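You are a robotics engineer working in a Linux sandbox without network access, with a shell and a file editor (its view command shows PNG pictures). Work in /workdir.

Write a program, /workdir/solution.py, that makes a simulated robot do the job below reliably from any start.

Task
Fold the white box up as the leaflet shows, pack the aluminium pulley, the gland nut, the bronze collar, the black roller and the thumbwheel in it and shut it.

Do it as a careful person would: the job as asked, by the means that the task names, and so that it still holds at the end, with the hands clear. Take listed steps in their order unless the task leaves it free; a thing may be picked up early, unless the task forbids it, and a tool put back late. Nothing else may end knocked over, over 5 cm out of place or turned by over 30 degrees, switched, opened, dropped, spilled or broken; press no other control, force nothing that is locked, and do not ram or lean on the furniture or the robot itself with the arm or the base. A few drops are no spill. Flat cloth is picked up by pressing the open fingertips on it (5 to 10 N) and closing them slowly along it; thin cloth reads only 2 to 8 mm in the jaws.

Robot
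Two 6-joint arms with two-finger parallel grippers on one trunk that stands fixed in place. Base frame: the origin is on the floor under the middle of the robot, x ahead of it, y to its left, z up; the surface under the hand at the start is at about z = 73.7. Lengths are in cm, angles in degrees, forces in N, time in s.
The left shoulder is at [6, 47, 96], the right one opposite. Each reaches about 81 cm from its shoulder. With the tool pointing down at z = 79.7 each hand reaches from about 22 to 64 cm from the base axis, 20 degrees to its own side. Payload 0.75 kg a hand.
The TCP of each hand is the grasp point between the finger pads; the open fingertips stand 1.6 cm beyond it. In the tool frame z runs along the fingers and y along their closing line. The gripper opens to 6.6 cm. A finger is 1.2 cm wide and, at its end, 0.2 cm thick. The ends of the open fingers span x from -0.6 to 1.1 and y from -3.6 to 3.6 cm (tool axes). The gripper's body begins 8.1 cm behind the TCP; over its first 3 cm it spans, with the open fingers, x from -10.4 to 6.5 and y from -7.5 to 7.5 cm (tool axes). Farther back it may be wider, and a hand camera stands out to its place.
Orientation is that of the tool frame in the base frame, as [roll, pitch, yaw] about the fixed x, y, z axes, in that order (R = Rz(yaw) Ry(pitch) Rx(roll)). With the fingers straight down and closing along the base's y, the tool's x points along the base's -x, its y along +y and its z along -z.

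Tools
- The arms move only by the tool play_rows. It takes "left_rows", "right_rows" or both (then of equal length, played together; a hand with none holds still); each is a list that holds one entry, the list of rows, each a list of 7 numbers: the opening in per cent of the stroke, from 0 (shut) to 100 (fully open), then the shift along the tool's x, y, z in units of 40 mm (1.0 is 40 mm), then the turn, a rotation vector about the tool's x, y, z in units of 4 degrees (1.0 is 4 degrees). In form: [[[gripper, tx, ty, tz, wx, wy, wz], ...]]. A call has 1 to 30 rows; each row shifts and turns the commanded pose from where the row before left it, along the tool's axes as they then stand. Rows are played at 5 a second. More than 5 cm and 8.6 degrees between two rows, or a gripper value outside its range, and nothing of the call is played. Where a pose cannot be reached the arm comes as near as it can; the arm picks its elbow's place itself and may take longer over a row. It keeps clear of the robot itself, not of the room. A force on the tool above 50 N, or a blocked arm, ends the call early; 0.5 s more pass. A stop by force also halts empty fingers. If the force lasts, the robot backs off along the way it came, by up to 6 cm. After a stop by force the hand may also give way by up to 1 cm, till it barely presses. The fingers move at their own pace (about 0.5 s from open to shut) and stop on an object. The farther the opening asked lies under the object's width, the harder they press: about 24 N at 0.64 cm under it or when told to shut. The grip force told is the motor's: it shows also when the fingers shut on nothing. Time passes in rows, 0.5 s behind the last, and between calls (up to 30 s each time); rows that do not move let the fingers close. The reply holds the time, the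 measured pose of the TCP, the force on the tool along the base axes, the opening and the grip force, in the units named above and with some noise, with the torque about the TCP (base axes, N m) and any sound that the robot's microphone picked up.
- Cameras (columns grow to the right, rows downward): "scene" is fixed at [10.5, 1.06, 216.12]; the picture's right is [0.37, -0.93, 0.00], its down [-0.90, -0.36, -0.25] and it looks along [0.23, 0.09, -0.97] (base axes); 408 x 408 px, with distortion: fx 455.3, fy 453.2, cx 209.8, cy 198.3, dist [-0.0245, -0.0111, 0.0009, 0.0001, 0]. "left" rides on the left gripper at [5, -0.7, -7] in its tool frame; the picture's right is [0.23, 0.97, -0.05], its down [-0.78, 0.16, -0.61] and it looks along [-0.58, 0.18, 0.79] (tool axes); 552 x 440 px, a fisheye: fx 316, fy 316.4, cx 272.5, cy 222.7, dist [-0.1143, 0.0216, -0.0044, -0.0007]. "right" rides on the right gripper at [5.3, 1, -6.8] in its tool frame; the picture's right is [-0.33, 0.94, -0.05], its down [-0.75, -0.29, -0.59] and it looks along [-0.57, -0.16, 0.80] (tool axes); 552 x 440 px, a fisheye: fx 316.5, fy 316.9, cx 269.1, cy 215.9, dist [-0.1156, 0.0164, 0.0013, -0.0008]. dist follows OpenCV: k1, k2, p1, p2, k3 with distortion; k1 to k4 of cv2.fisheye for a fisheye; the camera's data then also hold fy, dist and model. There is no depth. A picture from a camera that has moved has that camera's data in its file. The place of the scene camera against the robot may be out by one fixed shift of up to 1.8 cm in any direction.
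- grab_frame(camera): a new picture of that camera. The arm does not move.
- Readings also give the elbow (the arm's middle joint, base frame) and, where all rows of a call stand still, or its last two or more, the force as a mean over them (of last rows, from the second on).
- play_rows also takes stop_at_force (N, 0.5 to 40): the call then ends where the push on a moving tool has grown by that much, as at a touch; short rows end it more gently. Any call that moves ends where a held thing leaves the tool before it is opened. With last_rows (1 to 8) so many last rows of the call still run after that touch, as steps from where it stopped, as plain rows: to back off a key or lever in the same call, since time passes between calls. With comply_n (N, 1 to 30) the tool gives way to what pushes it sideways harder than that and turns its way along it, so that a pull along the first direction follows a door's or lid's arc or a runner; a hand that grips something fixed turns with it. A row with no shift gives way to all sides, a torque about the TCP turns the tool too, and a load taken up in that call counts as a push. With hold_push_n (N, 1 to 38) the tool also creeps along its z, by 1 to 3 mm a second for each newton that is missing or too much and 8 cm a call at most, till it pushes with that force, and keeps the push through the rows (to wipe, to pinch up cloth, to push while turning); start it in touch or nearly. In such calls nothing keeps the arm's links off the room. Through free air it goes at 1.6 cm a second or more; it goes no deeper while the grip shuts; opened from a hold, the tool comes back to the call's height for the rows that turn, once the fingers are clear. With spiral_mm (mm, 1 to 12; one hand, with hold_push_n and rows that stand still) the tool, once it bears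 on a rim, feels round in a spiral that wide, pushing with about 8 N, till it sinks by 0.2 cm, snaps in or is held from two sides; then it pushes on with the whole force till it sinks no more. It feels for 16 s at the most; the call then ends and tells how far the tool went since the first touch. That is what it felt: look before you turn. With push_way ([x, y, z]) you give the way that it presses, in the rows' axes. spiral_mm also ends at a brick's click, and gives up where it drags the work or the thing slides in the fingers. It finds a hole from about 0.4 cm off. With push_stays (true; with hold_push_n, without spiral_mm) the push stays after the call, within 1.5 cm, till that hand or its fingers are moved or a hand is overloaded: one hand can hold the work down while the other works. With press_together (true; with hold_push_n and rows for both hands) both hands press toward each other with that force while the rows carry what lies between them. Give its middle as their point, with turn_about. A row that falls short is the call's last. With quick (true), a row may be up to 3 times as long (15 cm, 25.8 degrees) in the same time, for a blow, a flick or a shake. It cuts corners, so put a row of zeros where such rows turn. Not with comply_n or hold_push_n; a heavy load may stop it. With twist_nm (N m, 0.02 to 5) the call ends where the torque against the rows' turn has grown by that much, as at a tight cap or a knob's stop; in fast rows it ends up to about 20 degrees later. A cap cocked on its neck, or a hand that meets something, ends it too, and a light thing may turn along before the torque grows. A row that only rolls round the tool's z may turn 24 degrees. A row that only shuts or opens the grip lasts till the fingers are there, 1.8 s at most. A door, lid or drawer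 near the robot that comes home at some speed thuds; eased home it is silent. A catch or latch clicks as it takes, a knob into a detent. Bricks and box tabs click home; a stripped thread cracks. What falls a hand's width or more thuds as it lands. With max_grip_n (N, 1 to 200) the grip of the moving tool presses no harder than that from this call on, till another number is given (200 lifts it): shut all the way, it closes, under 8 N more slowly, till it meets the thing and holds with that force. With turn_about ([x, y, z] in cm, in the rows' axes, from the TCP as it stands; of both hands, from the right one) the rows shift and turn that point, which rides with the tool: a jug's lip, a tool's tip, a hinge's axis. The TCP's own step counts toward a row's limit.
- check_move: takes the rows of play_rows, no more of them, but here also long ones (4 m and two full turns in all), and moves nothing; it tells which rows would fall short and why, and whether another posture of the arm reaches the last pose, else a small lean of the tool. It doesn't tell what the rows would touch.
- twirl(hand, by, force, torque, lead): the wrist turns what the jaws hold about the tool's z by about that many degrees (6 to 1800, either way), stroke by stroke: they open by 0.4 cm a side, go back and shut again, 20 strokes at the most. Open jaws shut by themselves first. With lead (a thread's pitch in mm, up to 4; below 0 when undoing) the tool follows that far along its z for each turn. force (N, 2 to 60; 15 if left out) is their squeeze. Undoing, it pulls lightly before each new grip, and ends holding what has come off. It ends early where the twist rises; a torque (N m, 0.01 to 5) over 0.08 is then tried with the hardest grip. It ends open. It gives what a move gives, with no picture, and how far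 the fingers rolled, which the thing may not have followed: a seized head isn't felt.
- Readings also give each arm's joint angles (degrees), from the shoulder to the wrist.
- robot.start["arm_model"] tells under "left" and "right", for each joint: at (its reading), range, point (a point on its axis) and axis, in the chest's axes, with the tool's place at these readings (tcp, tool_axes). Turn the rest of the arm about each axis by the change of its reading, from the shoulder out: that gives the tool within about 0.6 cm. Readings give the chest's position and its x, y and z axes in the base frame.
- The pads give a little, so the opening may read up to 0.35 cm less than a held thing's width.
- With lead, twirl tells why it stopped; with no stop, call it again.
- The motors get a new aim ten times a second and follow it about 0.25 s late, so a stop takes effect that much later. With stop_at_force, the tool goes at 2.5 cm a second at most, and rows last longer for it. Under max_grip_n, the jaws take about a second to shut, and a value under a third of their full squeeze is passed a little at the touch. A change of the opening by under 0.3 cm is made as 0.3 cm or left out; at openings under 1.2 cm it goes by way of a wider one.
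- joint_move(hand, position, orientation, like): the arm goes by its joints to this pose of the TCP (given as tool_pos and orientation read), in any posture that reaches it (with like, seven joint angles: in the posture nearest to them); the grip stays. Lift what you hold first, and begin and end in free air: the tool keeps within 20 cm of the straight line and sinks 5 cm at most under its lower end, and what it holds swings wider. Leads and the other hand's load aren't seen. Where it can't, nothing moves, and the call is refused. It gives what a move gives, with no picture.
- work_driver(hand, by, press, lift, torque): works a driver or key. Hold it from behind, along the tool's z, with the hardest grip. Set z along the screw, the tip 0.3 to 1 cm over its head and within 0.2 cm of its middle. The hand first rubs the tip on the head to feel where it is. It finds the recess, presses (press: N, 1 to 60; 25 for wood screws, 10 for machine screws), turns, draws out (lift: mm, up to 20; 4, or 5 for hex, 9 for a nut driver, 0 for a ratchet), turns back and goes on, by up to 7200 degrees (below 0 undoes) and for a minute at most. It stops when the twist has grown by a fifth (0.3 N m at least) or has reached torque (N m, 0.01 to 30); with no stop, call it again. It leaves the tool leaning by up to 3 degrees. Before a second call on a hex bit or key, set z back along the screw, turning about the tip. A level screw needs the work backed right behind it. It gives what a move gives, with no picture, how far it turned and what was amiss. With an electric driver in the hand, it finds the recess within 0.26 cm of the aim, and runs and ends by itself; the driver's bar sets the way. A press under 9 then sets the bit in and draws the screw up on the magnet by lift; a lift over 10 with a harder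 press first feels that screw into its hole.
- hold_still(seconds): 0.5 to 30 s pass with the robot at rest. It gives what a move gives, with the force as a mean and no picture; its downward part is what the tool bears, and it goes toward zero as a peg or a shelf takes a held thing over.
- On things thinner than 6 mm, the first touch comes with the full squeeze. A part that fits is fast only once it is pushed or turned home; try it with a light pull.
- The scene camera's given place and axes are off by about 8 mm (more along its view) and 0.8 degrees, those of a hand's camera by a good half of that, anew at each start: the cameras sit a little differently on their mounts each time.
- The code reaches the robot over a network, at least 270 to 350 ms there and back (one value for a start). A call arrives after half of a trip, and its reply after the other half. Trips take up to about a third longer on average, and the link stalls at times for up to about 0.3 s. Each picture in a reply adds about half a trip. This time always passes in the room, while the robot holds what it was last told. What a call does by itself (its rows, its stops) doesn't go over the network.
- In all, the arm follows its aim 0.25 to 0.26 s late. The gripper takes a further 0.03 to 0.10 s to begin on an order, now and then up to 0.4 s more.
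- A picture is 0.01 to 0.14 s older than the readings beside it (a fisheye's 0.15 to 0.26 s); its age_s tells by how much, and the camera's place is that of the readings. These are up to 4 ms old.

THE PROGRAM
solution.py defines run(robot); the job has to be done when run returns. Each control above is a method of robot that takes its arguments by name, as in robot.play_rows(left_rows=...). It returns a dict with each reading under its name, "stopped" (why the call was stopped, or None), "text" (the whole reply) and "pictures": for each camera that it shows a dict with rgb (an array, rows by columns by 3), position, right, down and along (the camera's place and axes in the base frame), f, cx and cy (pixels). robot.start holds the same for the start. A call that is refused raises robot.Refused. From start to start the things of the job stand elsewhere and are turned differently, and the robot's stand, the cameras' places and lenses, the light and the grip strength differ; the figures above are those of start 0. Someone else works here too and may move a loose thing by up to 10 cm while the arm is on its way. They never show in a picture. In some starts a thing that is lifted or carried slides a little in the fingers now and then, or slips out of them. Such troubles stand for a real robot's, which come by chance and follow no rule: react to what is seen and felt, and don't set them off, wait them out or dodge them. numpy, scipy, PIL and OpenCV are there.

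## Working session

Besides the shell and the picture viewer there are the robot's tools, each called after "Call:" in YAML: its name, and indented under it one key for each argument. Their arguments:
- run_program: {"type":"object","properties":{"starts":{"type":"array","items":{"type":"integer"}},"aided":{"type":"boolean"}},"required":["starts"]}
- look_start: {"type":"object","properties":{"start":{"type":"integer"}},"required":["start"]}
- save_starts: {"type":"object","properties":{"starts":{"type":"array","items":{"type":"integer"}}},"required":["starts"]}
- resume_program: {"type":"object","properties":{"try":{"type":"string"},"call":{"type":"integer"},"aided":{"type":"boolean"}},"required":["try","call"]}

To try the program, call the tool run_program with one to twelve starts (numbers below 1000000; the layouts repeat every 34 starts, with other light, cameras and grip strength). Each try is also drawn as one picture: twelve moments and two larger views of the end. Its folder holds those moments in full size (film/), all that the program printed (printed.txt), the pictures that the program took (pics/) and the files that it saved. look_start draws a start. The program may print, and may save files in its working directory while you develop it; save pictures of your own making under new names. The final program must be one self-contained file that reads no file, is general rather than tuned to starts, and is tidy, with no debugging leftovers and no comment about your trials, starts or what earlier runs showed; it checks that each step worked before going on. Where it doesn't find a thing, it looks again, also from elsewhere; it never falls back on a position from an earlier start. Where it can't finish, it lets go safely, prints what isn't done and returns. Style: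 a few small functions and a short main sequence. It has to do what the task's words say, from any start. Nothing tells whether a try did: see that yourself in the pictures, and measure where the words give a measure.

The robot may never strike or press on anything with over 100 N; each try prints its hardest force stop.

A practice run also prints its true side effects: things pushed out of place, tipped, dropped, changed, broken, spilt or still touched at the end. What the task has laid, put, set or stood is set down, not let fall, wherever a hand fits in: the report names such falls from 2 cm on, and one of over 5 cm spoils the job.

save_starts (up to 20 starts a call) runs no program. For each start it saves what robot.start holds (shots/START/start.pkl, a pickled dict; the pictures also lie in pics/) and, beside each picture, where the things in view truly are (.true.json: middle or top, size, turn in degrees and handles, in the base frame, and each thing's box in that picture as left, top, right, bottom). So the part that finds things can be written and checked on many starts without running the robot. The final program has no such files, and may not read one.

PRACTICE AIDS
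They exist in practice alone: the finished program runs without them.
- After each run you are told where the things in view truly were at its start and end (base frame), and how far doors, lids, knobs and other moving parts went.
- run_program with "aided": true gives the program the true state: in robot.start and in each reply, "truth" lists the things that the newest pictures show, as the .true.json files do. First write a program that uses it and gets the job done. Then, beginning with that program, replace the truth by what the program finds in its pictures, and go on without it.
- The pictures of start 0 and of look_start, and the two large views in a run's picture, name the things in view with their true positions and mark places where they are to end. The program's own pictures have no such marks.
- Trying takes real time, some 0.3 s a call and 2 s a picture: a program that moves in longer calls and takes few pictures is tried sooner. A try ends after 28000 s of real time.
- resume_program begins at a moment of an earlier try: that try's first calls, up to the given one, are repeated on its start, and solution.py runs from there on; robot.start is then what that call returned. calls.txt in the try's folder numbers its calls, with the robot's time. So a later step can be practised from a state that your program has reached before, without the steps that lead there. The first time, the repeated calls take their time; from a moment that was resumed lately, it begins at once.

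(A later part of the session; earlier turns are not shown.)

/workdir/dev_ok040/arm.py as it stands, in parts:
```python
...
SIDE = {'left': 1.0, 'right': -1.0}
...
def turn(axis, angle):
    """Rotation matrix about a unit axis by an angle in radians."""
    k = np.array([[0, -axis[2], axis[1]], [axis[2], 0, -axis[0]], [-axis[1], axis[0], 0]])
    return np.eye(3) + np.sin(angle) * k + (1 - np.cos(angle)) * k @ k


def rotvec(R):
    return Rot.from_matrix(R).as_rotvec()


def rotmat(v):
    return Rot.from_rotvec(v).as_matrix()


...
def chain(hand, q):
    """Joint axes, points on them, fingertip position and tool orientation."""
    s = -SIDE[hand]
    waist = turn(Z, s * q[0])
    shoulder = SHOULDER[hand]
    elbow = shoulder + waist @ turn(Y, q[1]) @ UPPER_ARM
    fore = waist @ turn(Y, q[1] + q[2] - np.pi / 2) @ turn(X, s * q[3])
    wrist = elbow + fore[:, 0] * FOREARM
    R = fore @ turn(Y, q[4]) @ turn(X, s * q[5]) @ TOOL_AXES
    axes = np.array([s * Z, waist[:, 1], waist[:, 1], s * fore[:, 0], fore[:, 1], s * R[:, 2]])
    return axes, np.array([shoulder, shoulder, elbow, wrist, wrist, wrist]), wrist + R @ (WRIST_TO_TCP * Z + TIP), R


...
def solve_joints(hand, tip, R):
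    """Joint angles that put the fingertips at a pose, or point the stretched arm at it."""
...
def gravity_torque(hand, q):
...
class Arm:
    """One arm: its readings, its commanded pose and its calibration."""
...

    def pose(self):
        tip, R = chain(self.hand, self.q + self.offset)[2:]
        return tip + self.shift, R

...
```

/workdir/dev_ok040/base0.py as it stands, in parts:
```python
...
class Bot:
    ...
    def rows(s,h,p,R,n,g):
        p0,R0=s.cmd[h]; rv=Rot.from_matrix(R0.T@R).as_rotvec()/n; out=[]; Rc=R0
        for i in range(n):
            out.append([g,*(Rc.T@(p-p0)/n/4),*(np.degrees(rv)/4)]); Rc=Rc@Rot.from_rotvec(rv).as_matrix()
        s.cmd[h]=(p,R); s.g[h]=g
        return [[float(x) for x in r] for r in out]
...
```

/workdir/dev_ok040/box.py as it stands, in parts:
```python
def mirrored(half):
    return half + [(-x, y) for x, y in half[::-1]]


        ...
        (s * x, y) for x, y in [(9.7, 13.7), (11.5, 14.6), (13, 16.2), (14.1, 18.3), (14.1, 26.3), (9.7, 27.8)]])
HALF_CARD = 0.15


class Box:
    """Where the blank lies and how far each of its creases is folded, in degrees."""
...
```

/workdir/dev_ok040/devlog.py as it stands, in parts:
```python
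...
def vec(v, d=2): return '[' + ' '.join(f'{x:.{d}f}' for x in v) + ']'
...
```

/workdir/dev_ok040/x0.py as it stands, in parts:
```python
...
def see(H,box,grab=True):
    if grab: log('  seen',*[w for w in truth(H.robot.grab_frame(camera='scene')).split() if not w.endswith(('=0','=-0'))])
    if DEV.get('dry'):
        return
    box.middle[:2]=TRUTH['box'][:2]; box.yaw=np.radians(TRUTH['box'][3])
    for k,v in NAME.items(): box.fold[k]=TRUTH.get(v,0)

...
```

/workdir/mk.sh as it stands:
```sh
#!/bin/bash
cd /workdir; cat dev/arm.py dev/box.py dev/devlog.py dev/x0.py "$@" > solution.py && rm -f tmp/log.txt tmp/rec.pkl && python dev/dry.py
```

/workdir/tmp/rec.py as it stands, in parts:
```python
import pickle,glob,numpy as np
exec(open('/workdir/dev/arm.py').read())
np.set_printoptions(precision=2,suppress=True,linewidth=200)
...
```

View /workdir/tmp/v.png

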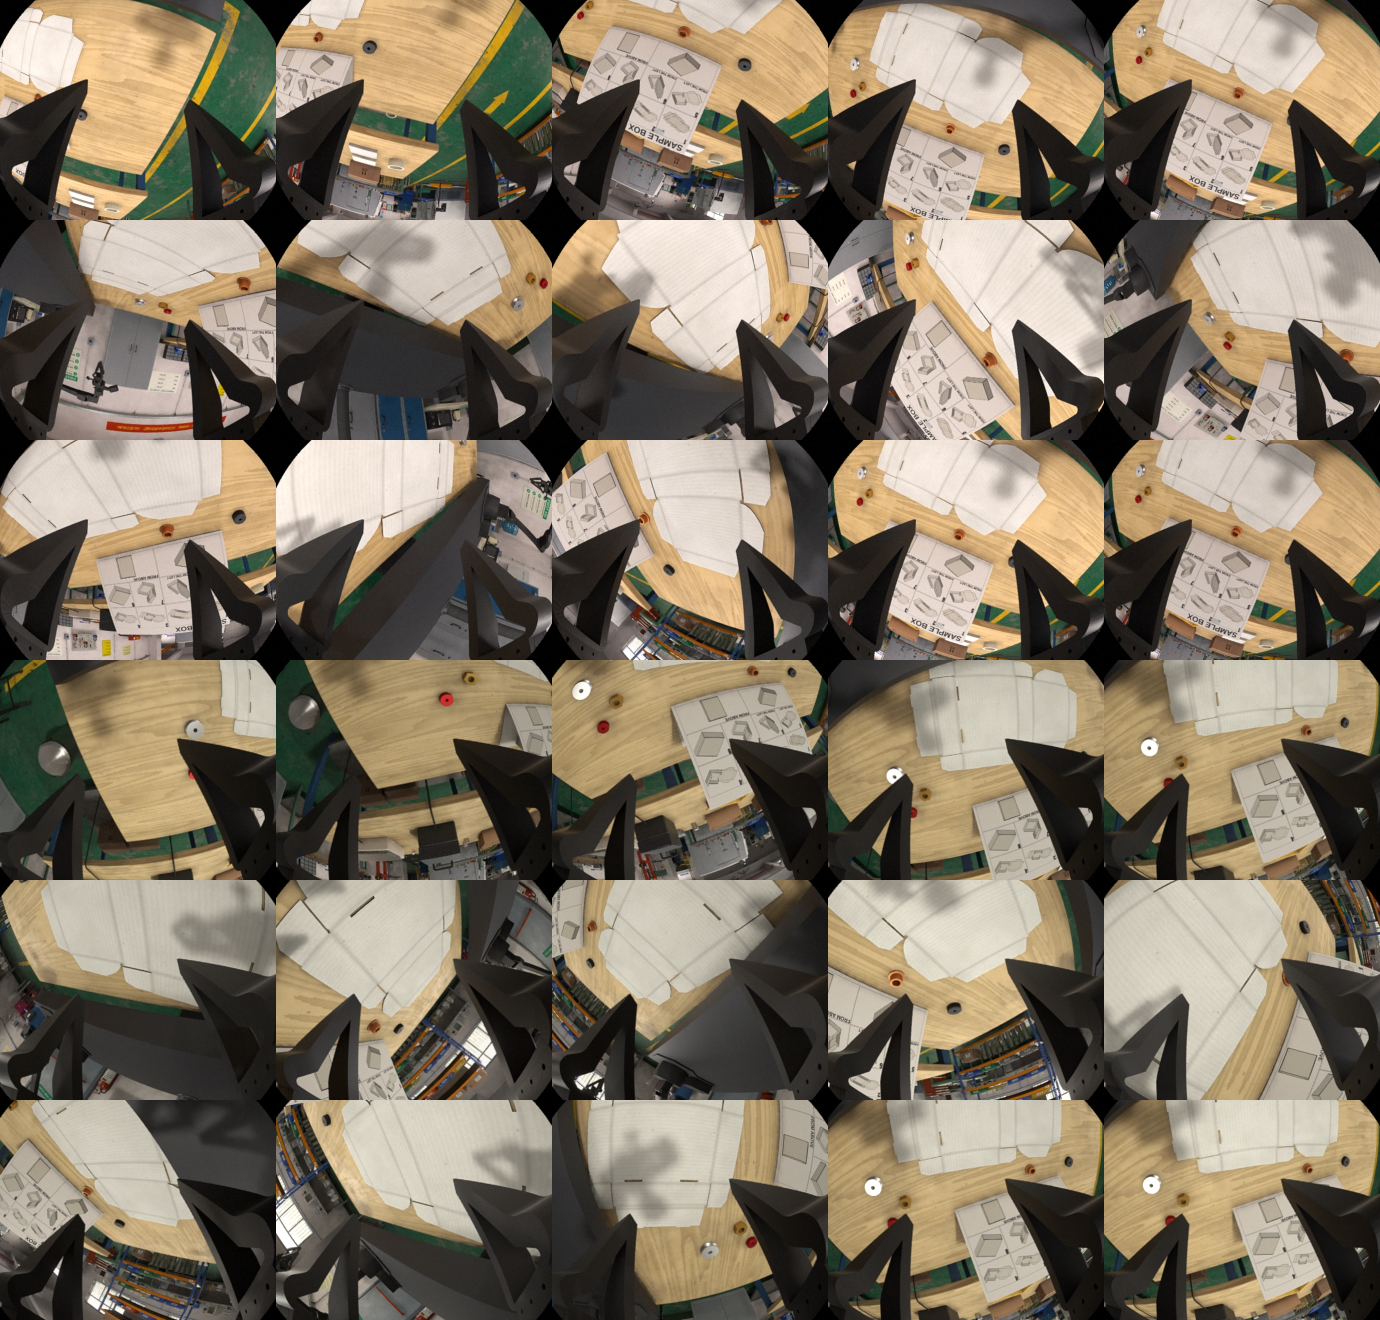

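```bash
cd /workdir && python - <<'EOF'
import re
s=open('dev/arm.py').read()
s=s.replace("""    def pose(self):
        tip, R = chain(self.hand, self.q + self.offset)[2:]""","""    def pose(self, q=None):
        tip, R = chain(self.hand, (self.q if q is None else q) + self.offset)[2:]""")
open('dev/arm.py','w').write(s)
s=open('dev/box.py').read()
s=s.replace("HALF_CARD = 0.15\n","""OUTLINE = mirrored([
    (4.0, -18.85), (4.1, -19.1), (7.3, -19.1), (7.4, -18.85), (9.7, -18.85), (9.95, -13.7), (14.1, -13.7), (15.1, -11.9),
    (15.1, -7.83), (15.27, -7.83), (15.27, 7.83), (15.1, 7.83), (15.1, 11.8), (14.1, 13.55), (9.7, 13.55), (11.5, 14.6),
    (13, 16.2), (14.1, 18.3), (14.1, 26.3), (9.7, 27.8), (9.2, 28.58), (8.2, 32.8)])
HALF_CARD = 0.15
""")
open('dev/box.py','w').write(s)
EOF
cat > dev/see.py <<'EOF'


CELL = 0.5
GRID = np.dstack(np.meshgrid(np.arange(0, 100, CELL), np.arange(-80, 80, CELL)))


def level(z, grid=GRID):
    return np.dstack([grid, np.full(grid.shape[:2], z)])


def blur(image, sigma):
    return cv2.GaussianBlur(image.astype(np.float32), (0, 0), sigma)


def disc(radius):
    return cv2.getStructuringElement(cv2.MORPH_ELLIPSE, (2 * radius + 1,) * 2)


def sample(image, pixels):
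    return cv2.remap(image, pixels.astype(np.float32), None, cv2.INTER_LINEAR)


def fill(shape, polygons):
    mask = np.zeros(shape[:2], np.uint8)
    for polygon in polygons:
        cv2.fillPoly(mask, [np.round(polygon * 16).astype(np.int32)], 1, shift=4)
    return mask


def strokes(lines, step):
    """Short pieces, as pairs of points, spread along some lines."""
    return np.array([[a + (b - a) * t, a + (b - a) * (t + 0.01)] for a, b in np.array(lines, float)
                     for n in [int(np.linalg.norm(b - a) / step)] for t in (np.arange(n) + 0.5) / max(n, 1)])


def split(values):
    """The medians of the two groups that some values fall into."""
    low, high = np.percentile(values, [5, 80])
    for _ in range(5):
        middle = (low + high) / 2
        low, high = np.median(values[values <= middle]), np.median(values[values >= middle])
    return low, high


class View:
    """A fisheye picture and where it was taken from."""

    def __init__(self, picture):
        self.rgb, self.place = blur(picture['rgb'], 0.7), np.array(picture['position'])
        self.axes = Rot.from_matrix(np.column_stack([picture[k] for k in ('right', 'down', 'along')])).as_matrix()
        self.focal, self.centre = (picture['f'], picture['fy']), (picture['cx'], picture['cy'])
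        self.lens = [*picture['dist'][::-1], 1]
        self.light = self.rgb[..., :2].max(axis=2) + 3
        self.tint = np.log(self.light / (self.rgb[..., 2] + 3))

    def pixels(self, points):
        p = (points - self.place) @ self.axes
        r = np.hypot(p[..., 0], p[..., 1]) + 1e-9
        t = np.minimum(np.arctan2(r, p[..., 2]), 1.4)
        return p[..., :2] * (t * np.polyval(self.lens, t * t) / r)[..., None] * self.focal + self.centre

    def edges(self, pieces, image, inside, reach):
        """For each piece of an outline: whether an edge is near, its pixel, and the outline's normal."""
        a, b = self.pixels(pieces).transpose(1, 0, 2)
        normal = (b - a)[:, ::-1] * [-1, 1] / (np.linalg.norm(b - a, axis=1)[:, None] + 1e-9)
        steps = np.arange(-reach - 2, reach + 2.1, 0.5)
        across = a[:, None] + normal[:, None] * steps[:, None]
        grey, within = sample(image, across), sample(inside, across)
        drop = np.maximum(grey[:, 3:-5] - grey[:, 5:-3], 0)
        score = drop * (within[:, :-8] > 0.3) * (within[:, 8:] < -0.3)
        weight = drop ** 2 * (np.abs(np.arange(drop.shape[1]) - score.argmax(axis=1)[:, None]) <= 3) + 1e-9
        return score.max(axis=1) > 4, a + normal * (weight @ steps[4:-4] / weight.sum(axis=1))[:, None], normal

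    def align(self, pieces, image, inside, reaches, spread):
        """Correct the camera's pose so that an outline lies on the image's edges; gives how well that fixes it."""
        place, axes, x = self.place, self.axes, np.zeros(6)
        for reach in reaches:
            found, edge, normal = self.edges(pieces, image, inside, reach)

            def misfit(x):
                self.place, self.axes = place + x[:3] * spread[0], rotmat(x[3:] * np.radians(spread[1])) @ axes
                miss = np.sum((self.pixels(pieces[:, 0]) - edge) * normal, axis=1)[found] * 5 / reach
                return np.r_[np.sign(miss) * np.sqrt(np.log1p(miss ** 2)), x]
            fit = least_squares(misfit, x, ftol=1e-3)
            x = fit.x
        share = np.mean(np.abs(misfit(x)) < 1.2)
        return share, np.linalg.inv(fit.jac.T @ fit.jac) * np.outer(*[np.repeat(spread, 3)] * 2)


class Camera:
    """A hand's camera: how it sits behind the fingers, and what card and wood look like to it."""

    def __init__(self, arm, picture):
        self.arm, self.mount = arm, View(picture)
        tip, R = arm.pose()
        self.given = self.mount.place, self.mount.axes = (self.mount.place - tip) @ R, R.T @ self.mount.axes

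    def learn(self, views):
        """The open fingers are what stays dark in all the views."""
        brightest = np.max([view.light for view in views], axis=0)
        dark, bright = split(brightest[::4, ::4])
        fingers = np.sign(0.6 * dark + 0.4 * bright - brightest)
        self.clear = cv2.erode((fingers < 0).astype(np.float32), disc(3))
        self.bright = bright
        self.card, self.wood = split(np.concatenate([v.tint[v.light > 0.5 * bright][::7] for v in views]))
        corner, edge = np.array([0.49, self.arm.width / 2, 0]), -0.98 * X
        lines = np.array([[corner + [0.54, 1.36, -2.7], corner + 0.19 * Y], [corner, corner + edge],
                          [corner + edge, corner + edge + [-1.62, 0.45, -4.5]]])
        lines = np.r_[lines, lines[:, ::-1] * [1, -1, 1]]
        return self.mount.align(strokes(lines, 0.15), -brightest, fingers, (25, 20, 12, 8, 4, 3), (0.25, 0.3))[0]

    def locate(self, view):
        """Put a view where the calibrated arm held the camera."""
        tip, R = self.arm.pose(view.q)
        view.place, view.axes = tip + R @ self.mount.place, R @ self.mount.axes

    def read(self, view):
        """Mark each pixel from 1 (card) through 0 (unknown) to -1 (something else)."""
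        R = view.axes @ self.given[1].T
        view.camera, view.q = self, solve_joints(self.arm.hand, view.place - R @ self.given[0], R)
        white = np.clip(((self.card + self.wood) / 2 - view.tint) * 4 / (self.wood - self.card), -1, 1)
        lit = np.clip((view.light / self.bright - np.where(white > 0, 0.35, 0.15)) * 10, 0, 1)
        view.card = (white * lit * self.clear).astype(np.float32)
        self.locate(view)
        return view


def match(maps, shape, border, yaws, leeway):
    """The place (x, y, yaw) at which a shape lies on card and its border off card in some maps of the table."""
    best = []
    for yaw in yaws:
        inner, outer = (fill((161, 161), [np.array(p) @ turn(Z, yaw)[:2, :2].T / CELL + 80]) for p in (shape, border))
        template = 2.0 * inner - cv2.dilate(inner, disc(6)) * outer
        score = sum(cv2.dilate(s, disc(leeway)) + 0.2 * s for s in (cv2.filter2D(m, -1, template, borderType=0) for m in maps))
        best.append((score.max(), *GRID.reshape(-1, 2)[score.argmax()], yaw))
    return max(best)[1:]


def find_blank(views, height):
    maps = [sample(view.card, view.pixels(level(height))) for view in views]
    x, y, yaw = match(maps, OUTLINE, mirrored([(40, -40), (40, 40)]), np.radians(np.arange(-90, 270, 6)), 6)
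    return Box([x, y, height], yaw)


def calibrate(views, box, reaches):
    """Fit the arms' joint offsets and the blank's place to the blank's outline in the views."""
    outline = np.array([(x, y, HALF_CARD) for x, y in OUTLINE])
    pieces, flat, seen = strokes(list(zip(outline, np.roll(outline, -1, axis=0))), 0.4), turn(Z, box.yaw), []
    for view in views:
        share, spread = view.align(box.middle + pieces @ flat.T, view.rgb[..., 2], view.card, reaches, (1.5, 4))
        weight = np.linalg.inv(np.linalg.cholesky(4 * spread + np.diag(np.repeat([0.08, 0.3], 3) ** 2)))
        view.dbg = share, np.sqrt(np.diag(spread))
        if share > 0.7:
            seen.append((view, (view.place - box.middle) @ flat, flat.T @ view.axes, weight))
    arms = {view.camera.arm.hand: view.camera.arm for view in views}
    guess, spread = np.r_[box.middle, box.yaw], np.r_[np.radians([0.5, 0.5, 0.5, 2, 2, 2]), 0.3, 0.3, 0.3]

    def misfit(x):
        box.middle, box.yaw = guess[:3] + x[:3] * 5, guess[3] + x[3] * 0.2
        for arm, values in zip(arms.values(), x[4:].reshape(2, 9) * spread):
            arm.offset, arm.shift = values[:6], values[6:]
        flat, misses = turn(Z, box.yaw), [x]
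        for view, place, axes, weight in seen:
            view.camera.locate(view)
            view.miss = np.r_[box.middle + flat @ place - view.place, np.degrees(rotvec(flat @ axes @ view.axes.T))]
            miss = weight @ view.miss
            misses.append(miss / (1 + miss @ miss / 25) ** 0.35)
        return np.concatenate(misses)
    misfit(least_squares(misfit, np.zeros(22), ftol=1e-4).x)
    for view in views:
        view.camera.locate(view)
    return [view for view, *_ in seen]
EOF
cat > tmp/p.py <<'EOF'
import pickle,sys,time,glob,os
os.chdir('/workdir')
for f in 'arm box devlog see steps lid pack'.split(): exec(open(f'dev/{f}.py').read())
def log(*a): print(*a)
STARTS=[1,7,9,10,13,14,17,23,29,30,31,33]
def load(s):
    st,T,D=pickle.load(open(f'runs/041_start{s}/views.pkl','rb'))
    cams={h:Camera(Arm(h,st),st['pictures'][h]) for h in SIDE}; V=[]
    for h,kind,pic,q in D:
        v=View(pic); v.kind=kind; v.hand=h; v.qr=q; V.append(v)
    for h,c in cams.items(): c.share=c.learn([v for v in V if v.hand==h and v.kind=='survey'])
    for v in V: cams[v.hand].read(v)
    return cams,V,T
def grey(a,lo=-1,hi=1): return np.clip((a-lo)/(hi-lo)*255,0,255).astype(np.uint8)
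def sheet(ims,n,name='tmp/v.png'):
    ims=list(ims); ims+=[ims[0]*0]*(-len(ims)%n); im=np.vstack([np.hstack(ims[i:i+n]) for i in range(0,len(ims),n)])
    cv2.imwrite(name,im[...,::-1] if im.ndim==3 else im)
EOF
cat > tmp/p1.py <<'EOF'
exec(open('/workdir/tmp/p.py').read())
ims=[]
for s in STARTS:
    t0=time.time(); cams,V,T=load(s); S=[v for v in V if v.kind=='survey']
    box=find_blank(S,74); c=vec(box.place()*[1,1,57.3],1); t1=time.time()
    n1=len(calibrate(S,box,(40,30,20,12,6,3))); c1=vec([*box.middle,box.yaw*57.3],1)
    ok=calibrate(V,box,(30,20,12,6,3,3)); n2=len(ok); ok=calibrate(V,box,(10,6,3,3))
    print(s,T['white box']['centre'],T['white box']['yaw'],c,c1,vec([*box.middle,box.yaw*57.3],1),n1,n2,len(ok),f'{t1-t0:.1f} {time.time()-t1:.1f}')
    for h,c in cams.items():
        M=np.array([v.miss for v in ok if v.hand==h and v.dbg[1][:3].max()<.1])
        print('   ',h[0],f'{c.share:.2f}',vec(c.mount.place-c.given[0]),vec(np.degrees(c.arm.offset),1),vec(c.arm.shift,1),len(M),vec(np.sqrt((M**2).mean(0))))
        ims.append(cv2.resize(grey([v for v in S if v.hand==h][3].card),(230,183),interpolation=cv2.INTER_AREA))
    pickle.dump((box,{h:(c.arm.offset,c.arm.shift) for h,c in cams.items()}),open(f'tmp/cal{s}.pkl','wb'))
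sheet(ims,6)
EOF
python tmp/p1.py
```

```text
1 [33.2, -3.9, 74.5] -13.0 [34.5 -2.5 -12.0] [33.5 -4.4 74.4 -13.9] [33.3 -4.2 74.5 -13.9] 10 30 30 2.6 2.1
    l 0.98 [0.12 -0.08 0.47] [-0.5 0.1 -0.4 2.7 0.3 -0.1] [0.2 -0.0 0.1] 8 [0.17 0.12 0.09 0.19 0.28 0.19]
    r 0.99 [0.26 -0.03 -0.39] [0.6 -0.1 0.2 -2.9 -0.5 -0.9] [-0.2 0.0 -0.1] 3 [0.29 0.08 0.13 0.25 0.29 0.26]
7 [46.7, -8.4, 75.0] 19.0 [50.5 -9.5 18.0] [46.1 -7.9 75.0 19.9] [45.8 -8.0 75.1 19.7] 10 30 30 2.5 2.3
    l 0.99 [0.24 -0.21 -0.28] [-0.7 0.2 -0.1 0.6 4.2 -4.8] [0.2 -0.0 0.3] 9 [0.17 0.07 0.03 0.11 0.23 0.11]
    r 0.99 [-0.07 0.41 -0.23] [0.2 -0.7 0.6 1.1 0.8 -4.5] [-0.2 0.0 -0.3] 9 [0.22 0.15 0.16 0.17 0.34 0.17]
9 [40.4, -12.7, 73.2] 38.0 [74.0 -7.0 174.0] [75.7 -13.3 72.6 170.5] [76.6 -9.4 73.4 174.6] 4 22 23 2.5 2.5/workdir/tmp/p1.py:11: RuntimeWarning: Mean of empty slice.
  print('   ',h[0],f'{c.share:.2f}',vec(c.mount.place-c.given[0]),vec(np.degrees(c.arm.offset),1),vec(c.arm.shift,1),len(M),vec(np.sqrt((M**2).mean(0))))
numpy/_core/_methods.py:144: RuntimeWarning: invalid value encountered in scalar divide
  ret = ret.dtype.type(ret / rcount)
Traceback (most recent call last):
  File "/workdir/tmp/p1.py", line 11, in <module>
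    print('   ',h[0],f'{c.share:.2f}',vec(c.mount.place-c.given[0]),vec(np.degrees(c.arm.offset),1),vec(c.arm.shift,1),len(M),vec(np.sqrt((M**2).mean(0))))
                                                                                                                              ~~~^^^^^^^^^^^^^^^^^^^^^^^^^
  File "<string>", line 29, in vec
TypeError: 'numpy.float64' object is not iterable
```

View /workdir/tmp/v.png

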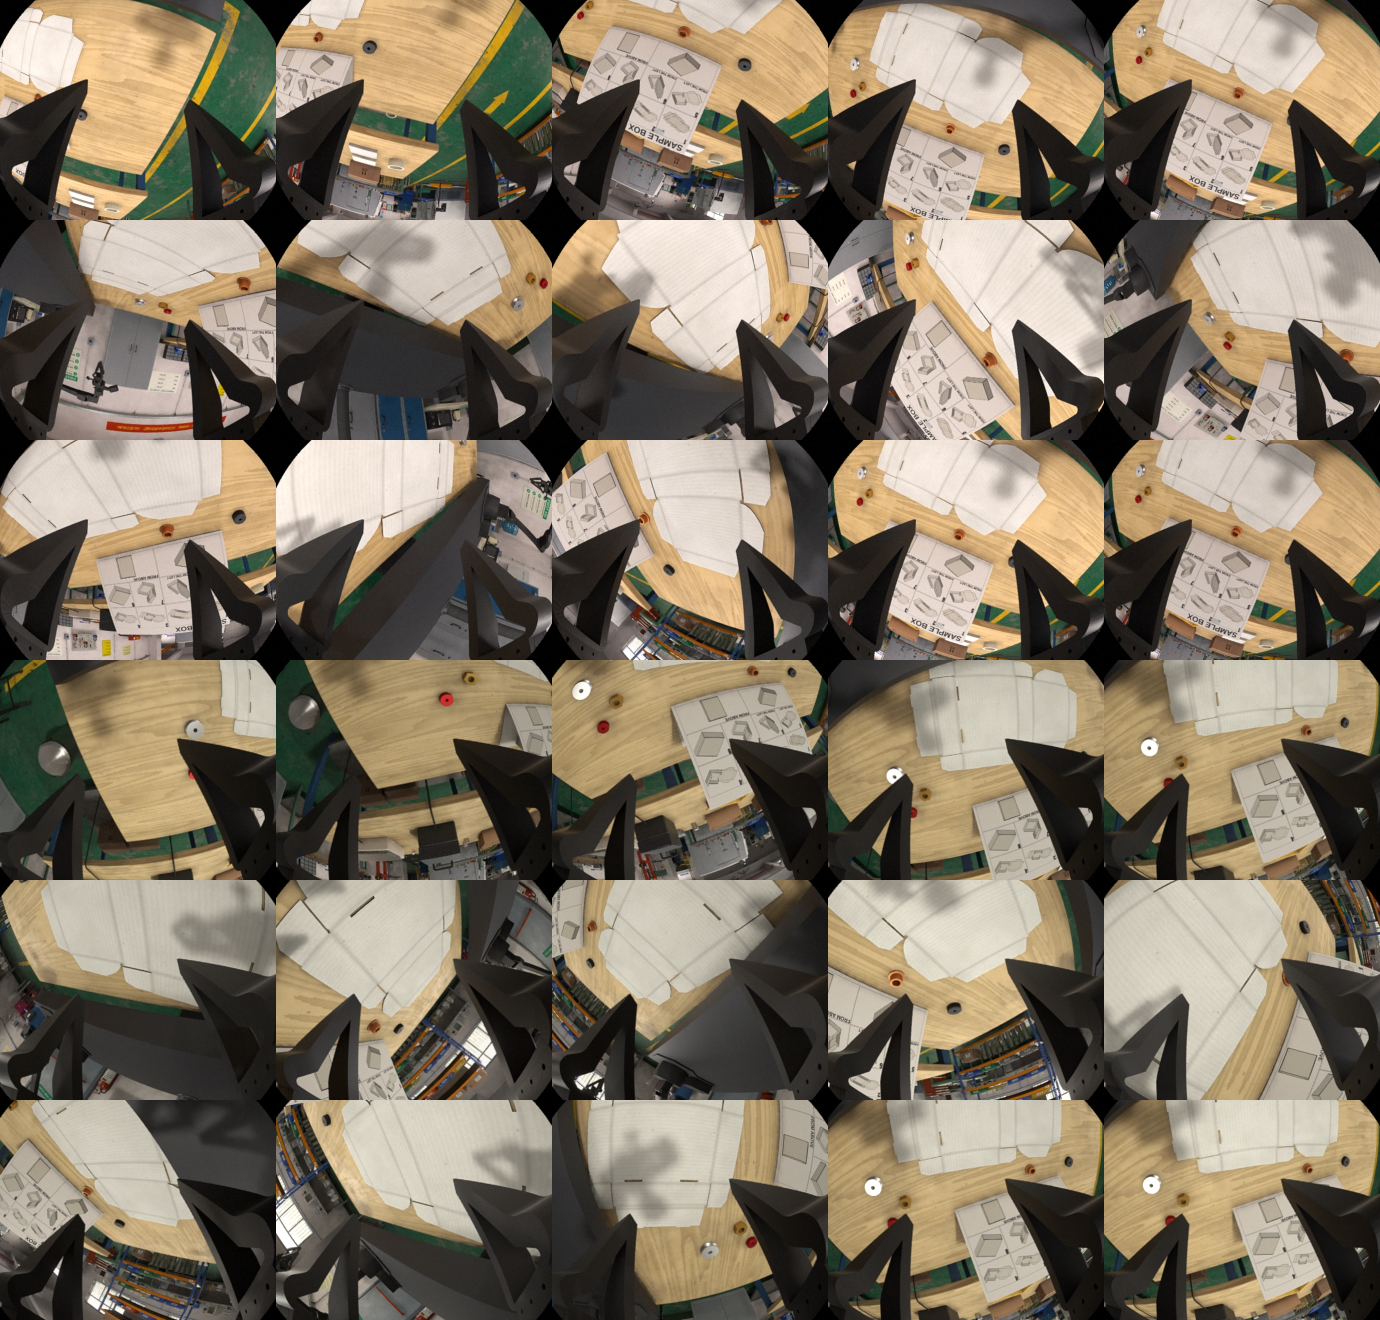

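```bash
cd /workdir && python - <<'EOF'
s=open('dev/see.py').read()
s=s.replace("""    maps = [sample(view.card, view.pixels(level(height))) for view in views]
""","""    maps = [np.minimum(sample(view.card, view.pixels(level(height))), GRID[..., 0] < 66) for view in views]
""")
open('dev/see.py','w').write(s)
EOF
python tmp/p1.py
```

```text
1 [33.2, -3.9, 74.5] -13.0 [34.5 -2.5 -12.0] [33.5 -4.4 74.4 -13.9] [33.3 -4.2 74.5 -13.9] 10 30 30 2.6 2.0
    l 0.98 [0.12 -0.08 0.47] [-0.5 0.1 -0.4 2.7 0.3 -0.1] [0.2 -0.0 0.1] 8 [0.17 0.12 0.09 0.19 0.28 0.19]
    r 0.99 [0.26 -0.03 -0.39] [0.6 -0.1 0.2 -2.9 -0.5 -0.9] [-0.2 0.0 -0.1] 3 [0.29 0.08 0.13 0.25 0.29 0.26]
7 [46.7, -8.4, 75.0] 19.0 [50.0 -9.0 18.0] [46.1 -7.9 75.0 19.9] [45.8 -8.0 75.1 19.7] 10 30 30 2.5 2.3
    l 0.99 [0.24 -0.21 -0.28] [-0.7 0.2 -0.1 0.6 4.2 -4.8] [0.2 -0.0 0.3] 9 [0.17 0.07 0.03 0.11 0.23 0.11]
    r 0.99 [-0.07 0.41 -0.23] [0.2 -0.8 0.6 1.1 0.8 -4.5] [-0.2 0.0 -0.3] 9 [0.22 0.15 0.16 0.17 0.34 0.17]
9 [40.4, -12.7, 73.2] 38.0 [39.0 -12.5 36.0] [40.9 -12.5 73.2 38.6] [40.7 -12.5 73.2 38.6] 10 30 30 2.5 2.1
    l 0.97 [0.37 -0.28 -0.12] [0.7 0.4 0.3 -3.3 -0.7 2.6] [0.2 -0.2 0.3] 7 [0.12 0.12 0.09 0.15 0.20 0.15]
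    r 0.99 [0.27 -0.02 0.02] [1.4 -0.0 -0.5 -3.7 -1.0 -0.8] [-0.2 0.2 -0.3] 1 [0.01 0.11 0.04 0.10 0.05 0.06]
10 [43.3, 2.2, 73.2] 0.0 [43.0 1.5 0.0] [43.8 2.1 73.3 -0.6] [43.7 2.3 73.2 -0.4] 10 30 30 2.5 2.0
    l 0.97 [0.19 -0.14 -0.48] [0.2 0.0 -0.2 -1.2 -0.3 0.4] [-0.0 -0.3 -0.1] 11 [0.19 0.11 0.09 0.13 0.26 0.18]
    r 0.98 [0.78 -0.19 -0.64] [0.0 0.3 -0.0 -0.7 -0.7 -2.1] [0.0 0.3 0.1] 6 [0.23 0.28 0.17 0.26 0.37 0.35]
13 [44.9, -10.0, 73.6] 39.0 [45.5 -10.0 36.0] [44.7 -9.9 73.5 39.1] [44.6 -10.1 73.7 38.8] 10 30 30 2.5 1.9
    l 0.98 [0.51 -0.05 -0.71] [-0.3 0.4 -0.2 0.7 1.3 -0.0] [0.1 0.0 0.3] 8 [0.19 0.15 0.14 0.13 0.27 0.19]
    r 0.97 [-0.37 -0.38 0.48] [-0.1 -0.3 -0.1 -0.2 1.4 0.4] [-0.1 -0.0 -0.3] 3 [0.20 0.13 0.12 0.05 0.24 0.14]
14 [44.0, -3.3, 75.0] 174.0 [44.5 -4.5 174.0] [44.8 -3.3 75.1 173.9] [44.6 -3.3 75.0 173.9] 10 30 30 2.5 2.1
    l 0.99 [0.10 -0.16 -0.65] [0.5 0.3 -0.0 -2.9 -1.7 -3.1] [-0.2 -0.3 -0.1] 10 [0.21 0.22 0.17 0.23 0.46 0.25]
    r 0.97 [-0.35 0.37 -0.05] [-0.3 0.1 -0.0 0.2 -0.8 1.0] [0.2 0.3 0.1] 10 [0.26 0.15 0.15 0.27 0.38 0.13]
17 [36.5, -3.3, 73.3] -16.0 [38.0 -1.0 -12.0] [36.4 -3.8 73.2 -16.8] [36.1 -3.7 73.4 -16.7] 10 30 30 2.5 2.1
    l 1.00 [0.20 0.10 0.12] [-0.3 -0.3 -0.4 3.0 0.6 -2.4] [0.0 0.0 -0.1] 6 [0.11 0.11 0.14 0.37 0.22 0.18]
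    r 0.98 [0.09 0.23 0.97] [-0.1 0.1 0.2 -1.4 1.7 1.8] [-0.0 -0.0 0.1] 5 [0.35 0.24 0.14 0.33 0.62 0.18]
23 [38.5, -10.9, 73.3] 44.0 [38.5 -8.0 42.0] [38.2 -11.2 73.3 43.9] [38.1 -11.3 73.4 43.8] 10 30 30 2.6 2.2
    l 0.99 [0.36 0.03 0.06] [-1.0 -0.0 -0.1 4.7 0.6 1.7] [0.3 0.2 0.2] 7 [0.14 0.10 0.17 0.31 0.27 0.16]
    r 0.98 [0.53 0.09 -0.04] [0.5 -0.4 0.3 -2.1 0.3 0.2] [-0.3 -0.2 -0.2] 3 [0.13 0.22 0.13 0.32 0.29 0.05]
29 [32.9, -18.2, 73.9] -11.0 [31.5 -17.5 -12.0] [33.4 -18.4 74.0 -11.4] [33.2 -18.3 73.9 -11.3] 10 30 30 2.6 2.0
    l 0.99 [0.01 -0.08 0.06] [0.4 0.1 -0.2 -0.5 -0.9 0.5] [0.1 -0.1 0.1] 6 [0.16 0.12 0.09 0.13 0.20 0.10]
    r 0.99 [-0.18 0.26 0.68] [0.8 -0.0 0.1 -2.8 -1.3 1.4] [-0.1 0.1 -0.1] 4 [0.39 0.07 0.16 0.16 0.54 0.15]
30 [35.9, -4.0, 73.4] 1.0 [35.0 -5.0 0.0] [36.1 -3.8 73.0 1.0] [35.8 -3.7 73.1 1.1] 10 30 30 2.7 2.2
    l 0.97 [0.77 0.22 0.54] [0.4 0.6 -0.1 -2.2 0.3 5.7] [-0.2 -0.2 0.0] 9 [0.23 0.10 0.11 0.22 0.35 0.14]
    r 0.98 [-0.40 0.28 -0.61] [-0.4 -0.2 0.6 1.0 0.7 1.1] [0.2 0.2 -0.0] 5 [0.10 0.15 0.11 0.24 0.23 0.16]
31 [45.8, -13.9, 74.4] -155.0 [46.0 -12.5 204.0] [46.2 -14.2 74.6 205.1] [46.2 -14.4 74.5 204.9] 10 30 30 2.6 2.3
    l 0.99 [-0.18 0.10 0.25] [-1.0 -0.2 -0.2 4.5 -1.6 3.0] [0.0 0.3 0.2] 8 [0.11 0.16 0.12 0.15 0.33 0.07]
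    r 0.99 [-0.13 0.16 -0.25] [-0.9 -0.5 0.3 1.6 -0.1 -0.8] [-0.0 -0.3 -0.2] 9 [0.21 0.11 0.14 0.22 0.35 0.13]
33 [36.2, -4.0, 73.9] -14.0 [36.5 -4.0 -12.0] [36.3 -4.0 73.6 -14.3] [36.0 -4.0 73.9 -14.5] 10 30 30 2.6 2.2
    l 0.98 [-0.48 0.14 0.12] [0.9 0.5 -0.4 -3.4 1.3 -1.4] [0.0 -0.4 0.0] 6 [0.19 0.04 0.07 0.20 0.26 0.09]
    r 0.99 [0.51 -0.26 -0.16] [0.9 0.3 -0.3 -3.8 1.6 1.0] [-0.0 0.4 -0.0] 4 [0.26 0.11 0.10 0.16 0.51 0.21]
```

```bash
cd /workdir && cat >> tmp/p.py <<'EOF'
def loadcal(s):
    cams,V,T=load(s); box,C=pickle.load(open(f'tmp/cal{s}.pkl','rb'))
    for h,c in cams.items(): c.arm.offset,c.arm.shift=C[h]
    for v in V: v.camera.locate(v)
    return cams,V,T,box
EOF
cat > tmp/p2.py <<'EOF'
exec(open('/workdir/tmp/p.py').read())
outline = np.array([(x, y, HALF_CARD) for x, y in OUTLINE]); pieces=strokes(list(zip(outline, np.roll(outline, -1, axis=0))), 0.4)
seg=np.concatenate([[i]*int(np.linalg.norm(b-a)/.4) for i,(a,b) in enumerate(zip(outline,np.roll(outline,-1,axis=0)))]).astype(int)
R=[];out=[]
for s in STARTS:
    cams,V,T,box=loadcal(s); calibrate(V,box,(10,6,3,3)); P=box.middle+pieces@turn(Z,box.yaw).T
    for v in V:
        sh,cov=v.align(P,v.rgb[...,2],v.card,(10,6,3,3),(1.5,4)); f,e,n=v.edges(P,v.rgb[...,2],v.card,3)
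        r=np.where(f,np.sum((e-v.pixels(P[:,0]))*n,1),np.nan); R.append(r)
        out.append(dict(s=s,h=v.hand,kind=v.kind,q=v.q,qr=v.qr,place=v.place,axes=v.axes,cov=cov,mp=v.camera.mount.place,ma=v.camera.mount.axes,miss=v.miss,n=f.sum()))
        if s==14: print(v.hand[0],v.kind[0],f.sum(),f'{np.nanmedian(np.abs(r)):.2f} {np.nanmean(r):5.2f}',vec(v.miss),vec(v.dbg[1]),vec(np.degrees(v.q),0),f'{np.abs(np.degrees(v.q-v.qr)).max():.2f}')
R=np.array(R); print([(OUTLINE[i],round(float(np.nanmedian(R[:,seg==i])),2)) for i in np.unique(seg)])
pickle.dump(out,open('tmp/seen.pkl','wb'))
EOF
python tmp/p2.py
```

```text
l s 91 0.12  0.04 [1.34 0.89 -1.79 -2.43 0.85 -0.32] [0.51 0.52 0.62 0.86 0.44 0.36] [3 -23 110 0 96 2] 0.06
l s 138 0.10 -0.00 [0.68 0.55 0.72 -0.45 0.48 -0.50] [0.38 0.34 0.17 0.36 0.40 0.25] [5 -10 99 -1 77 5] 0.21
l s 205 0.10  0.01 [0.40 -0.00 -0.04 -0.29 0.22 -0.20] [0.20 0.17 0.28 0.23 0.32 0.15] [45 -0 91 -12 65 50] 0.26
l s 286 0.16 -0.01 [-0.23 -0.01 -0.19 0.15 -0.63 0.01] [0.07 0.07 0.07 0.08 0.10 0.05] [49 7 78 11 93 49] 0.11
l s 345 0.14 -0.02 [-0.29 -0.08 -0.13 0.11 -0.53 0.05] [0.06 0.06 0.07 0.07 0.09 0.04] [48 3 85 4 80 48] 0.09
l c 190 0.23 -0.02 [-0.37 -0.14 -0.25 0.58 -0.70 0.05] [0.04 0.09 0.03 0.14 0.08 0.04] [72 31 75 -35 70 -141] 0.15
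l c 316 0.13 -0.02 [-0.01 -0.07 0.19 0.19 -0.01 0.30] [0.03 0.02 0.05 0.03 0.05 0.05] [22 7 140 102 39 -78] 0.08
l c 310 0.27 -0.07 [-0.19 -0.09 0.22 0.23 -0.15 0.00] [0.05 0.03 0.03 0.05 0.08 0.03] [51 36 58 -7 73 -63] 0.22
l c 269 0.15 -0.06 [0.16 0.16 -0.14 0.11 -0.25 0.01] [0.02 0.02 0.05 0.05 0.05 0.04] [76 14 123 -79 37 14] 0.28
l c 177 0.08 -0.03 [0.40 0.10 -0.10 -0.12 0.07 -0.23] [0.08 0.10 0.08 0.13 0.13 0.15] [39 33 86 50 42 19] 0.09
l c 239 0.18 -0.06 [0.08 0.65 -0.05 -0.25 0.33 -0.75] [0.06 0.07 0.04 0.06 0.09 0.09] [66 43 56 -21 56 54] 0.57
l c 170 0.10 -0.01 [0.08 0.03 0.06 0.29 0.03 -0.21] [0.08 0.07 0.13 0.14 0.15 0.15] [31 28 102 72 51 140] 0.23
l c 238 0.14 -0.03 [0.07 0.11 -0.12 0.09 -0.37 0.07] [0.01 0.08 0.05 0.06 0.07 0.10] [71 27 104 -71 33 148] 0.24
l a 342 0.16 -0.02 [-0.25 -0.05 -0.13 0.10 -0.61 0.04] [0.06 0.06 0.07 0.07 0.09 0.04] [48 3 85 3 80 49] 0.06
l a 345 0.16 -0.02 [-0.20 -0.04 -0.13 0.08 -0.52 0.00] [0.06 0.06 0.08 0.07 0.09 0.04] [48 2 85 3 80 48] 0.10
r s 61 0.15  0.07 [-0.83 -0.32 -0.41 0.46 -1.29 -0.13] [0.52 0.34 0.40 0.58 0.73 0.23] [2 -23 110 -0 96 2] 0.04
r s 139 0.11 -0.01 [-0.03 0.13 0.06 -0.19 -0.18 0.04] [0.60 0.23 0.48 0.33 0.99 0.18] [5 -10 99 -1 76 5] 0.18
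r s 209 0.13 -0.04 [0.43 0.46 0.17 -0.47 0.51 -0.38] [0.16 0.12 0.08 0.12 0.22 0.08] [45 -0 91 -12 65 50] 0.11
r s 263 0.16  0.00 [-0.32 0.16 -0.19 -0.32 -0.54 0.02] [0.07 0.07 0.05 0.08 0.10 0.04] [49 7 78 11 93 49] 0.19
r s 291 0.16 -0.07 [-0.40 0.18 -0.15 -0.31 -0.52 -0.00] [0.07 0.06 0.04 0.06 0.10 0.04] [48 3 84 4 80 49] 0.17
r c 146 0.11 -0.04 [-0.22 -0.80 -0.12 0.82 -0.24 -0.34] [0.24 0.14 0.08 0.18 0.20 0.26] [25 23 94 38 59 -158] 0.11
r c 180 0.12 -0.03 [0.17 -0.08 0.09 0.18 0.27 -0.01] [0.05 0.03 0.04 0.05 0.09 0.06] [69 25 109 -71 46 -139] 0.09
r c 181 0.15 -0.01 [-0.05 -0.21 -0.12 0.21 -0.32 0.13] [0.06 0.05 0.06 0.09 0.11 0.04] [61 8 112 -38 45 -53] 0.15
r c 151 0.16 -0.02 [0.09 0.14 0.25 -0.41 0.24 0.00] [0.06 0.05 0.05 0.10 0.14 0.07] [1 -1 151 100 40 -30] 0.69
r c 228 0.12 -0.00 [-0.04 0.13 0.04 -0.17 -0.04 -0.34] [0.06 0.06 0.09 0.06 0.15 0.08] [32 -19 133 1 40 30] 0.14
r c 134 0.08 -0.00 [0.10 -0.81 -0.09 0.47 0.11 0.33] [0.05 0.20 0.07 0.11 0.11 0.14] [61 5 136 -111 22 59] 0.22
r c 222 0.19 -0.01 [0.02 0.04 0.03 -0.19 -0.07 0.17] [0.09 0.04 0.04 0.05 0.14 0.06] [56 26 72 -10 76 108] 0.28
r c 154 0.17 -0.01 [0.07 -0.06 0.08 -0.01 -0.02 -0.04] [0.03 0.01 0.05 0.07 0.07 0.06] [2 -1 149 88 44 122] 0.25
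r a 292 0.15 -0.04 [-0.40 0.22 -0.17 -0.32 -0.58 0.01] [0.08 0.06 0.04 0.06 0.10 0.04] [47 2 85 4 80 48] 0.12
r a 293 0.15 -0.04 [-0.44 0.15 -0.21 -0.36 -0.54 0.01] [0.08 0.06 0.04 0.06 0.10 0.04] [48 2 85 3 80 48] 0.15
[((4.1, -19.1), 0.14), ((7.4, -18.85), -0.12), ((9.7, -18.85), -0.29), ((9.95, -13.7), 0.44), ((14.1, -13.7), -0.03), ((15.1, -11.9), -0.06), ((15.27, -7.83), 0.06), ((15.1, 7.83), 0.03), ((15.1, 11.8), -0.17), ((14.1, 13.55), 0.04), ((9.7, 13.55), 0.23), ((11.5, 14.6), -0.13), ((13, 16.2), -0.75), ((14.1, 18.3), -0.1), ((14.1, 26.3), -0.05), ((9.7, 27.8), 1.5), ((9.2, 28.58), 0.02), ((8.2, 32.8), 0.04), ((-8.2, 32.8), -0.07), ((-9.2, 28.58), 1.51), ((-9.7, 27.8), -0.07), ((-14.1, 26.3), -0.1), ((-14.1, 18.3), -0.93), ((-13, 16.2), -0.15), ((-11.5, 14.6), 0.21), ((-9.7, 13.55), 0.06), ((-14.1, 13.55), -0.15), ((-15.1, 11.8), 0.02), ((-15.27, 7.83), 0.04), ((-15.1, -7.83), -0.05), ((-15.1, -11.9), -0.06), ((-14.1, -13.7), 0.29), ((-9.95, -13.7), -0.26), ((-9.7, -18.85), -0.14), ((-7.3, -19.1), 0.1), ((-4.0, -18.85), -0.07)]
```

```bash
cd /workdir && cat > tmp/p3.py <<'EOF'
exec(open('/workdir/tmp/p.py').read())
out=pickle.load(open('tmp/seen.pkl','rb'))
from scipy.optimize import minimize
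G={}
for o in out: G.setdefault((o['s'],o['h']),[]).append(o)
def skew(v): return np.cross(np.eye(3),v)
data=[]
for (s,h),L in G.items():
    off,sh=pickle.load(open(f'tmp/cal{s}.pkl','rb'))[1][h]; rows=[]
    for o in L:
        ax,pt,tip,R=chain(h,o['q']+off); c=tip+R@o['mp']
        J=np.vstack([np.cross(ax,c-pt).T*np.pi/180,ax.T])
        y=np.r_[o['place']-c,np.degrees(rotvec(o['axes']@(R@o['ma']).T))]+J@np.degrees(off)
        g=gravity_torque(h,o['q']); B=np.zeros((6,6)); B[:3,:3]=R; B[3:,3:]=R
        T=np.vstack([np.cross(np.eye(3)[:2],c-[43,0,74]).T*np.pi/180,np.eye(3)[:,:2]])
        F=dict(off=J,shift=np.eye(6)[:,:3],flex=J*g,play=J*np.tanh(g/0.05),gain=J*(o['q']-np.radians([45,15,95,0,60,0])),sin=np.c_[J*np.sin(o['q']),J*np.cos(o['q'])],mp=B[:,:3],mr=B[:,3:],tilt=T,lag=(J@np.degrees(o['qr']-o['q']))[:,None])
        rows.append((y,F,J,o['cov'],np.degrees(o['qr']-o['q'])))
    data.append(rows)
from scipy.linalg import block_diag
P=[(np.concatenate([r[0] for r in rows]),{k:np.vstack([r[1][k] for r in rows]) for k in rows[0][1]},block_diag(*[r[2] for r in rows]),block_diag(*[r[3] for r in rows]),np.concatenate([r[4] for r in rows])) for rows in data]
names=dict(flex=6,play=6,gain=6,sin=1,mp=1,mr=1,tilt=1,noise=6,fit=1,lagn=1)
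def nll(p,show=False):
    i=0;S={}
    for k,n in names.items(): S[k]=np.exp(p[i:i+n]); i+=n
    A=0;b=0;c=0;ld=0
    for y,F,J,C,lag in P:
        K=C*S['fit']**2+(J*(np.tile(S['noise']**2,len(y)//6)+(S['lagn']*lag)**2))@J.T+9*F['off']@F['off'].T+F['shift']@F['shift'].T
        for k in('flex','play','gain','sin','mp','mr','tilt'): K=K+(F[k]*S[k]**2)@F[k].T
        Lc=np.linalg.cholesky(K); ld+=2*np.log(np.diag(Lc)).sum(); W=np.linalg.solve(Lc,np.c_[F['flex'],F['play'],F['lag'],y]); A=A+W[:,:-1].T@W[:,:-1]; b=b+W[:,:-1].T@W[:,-1]; c+=W[:,-1]@W[:,-1]
    m=np.linalg.solve(A+np.eye(13)*.1,b)
    if show: print({k:v.round(3) for k,v in S.items()}); print('mean',m,np.sqrt(np.diag(np.linalg.inv(A+np.eye(13)*.1))))
    return ld+c-b@m
r=minimize(nll,np.log(np.r_[[.1]*28,1,.3]),method='L-BFGS-B',options=dict(maxiter=40)); np.set_printoptions(precision=3); nll(r.x,True)
EOF
time OMP_NUM_THREADS=1 python tmp/p3.py
```

```text
{'flex': array([0.1  , 0.   , 0.002, 0.053, 0.009, 0.068]), 'play': array([0.1  , 0.093, 0.093, 0.001, 0.   , 0.001]), 'gain': array([0.003, 0.075, 0.005, 0.001, 0.012, 0.   ]), 'sin': array([0.001]), 'mp': array([0.055]), 'mr': array([0.105]), 'tilt': array([0.234]), 'noise': array([0.03 , 0.   , 0.   , 0.   , 0.   , 0.001]), 'fit': array([2.538]), 'lagn': array([0.135])}
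mean [ 0.    -0.005 -0.018  0.004 -0.099  2.391  0.     0.016  0.067 -0.008  0.014 -0.151  0.407] [3.162 0.004 0.01  0.038 0.031 0.698 3.162 0.604 0.603 0.007 0.007 0.053 0.021]
real	0m7.918s
user	0m7.880s
sys	0m0.032s
```

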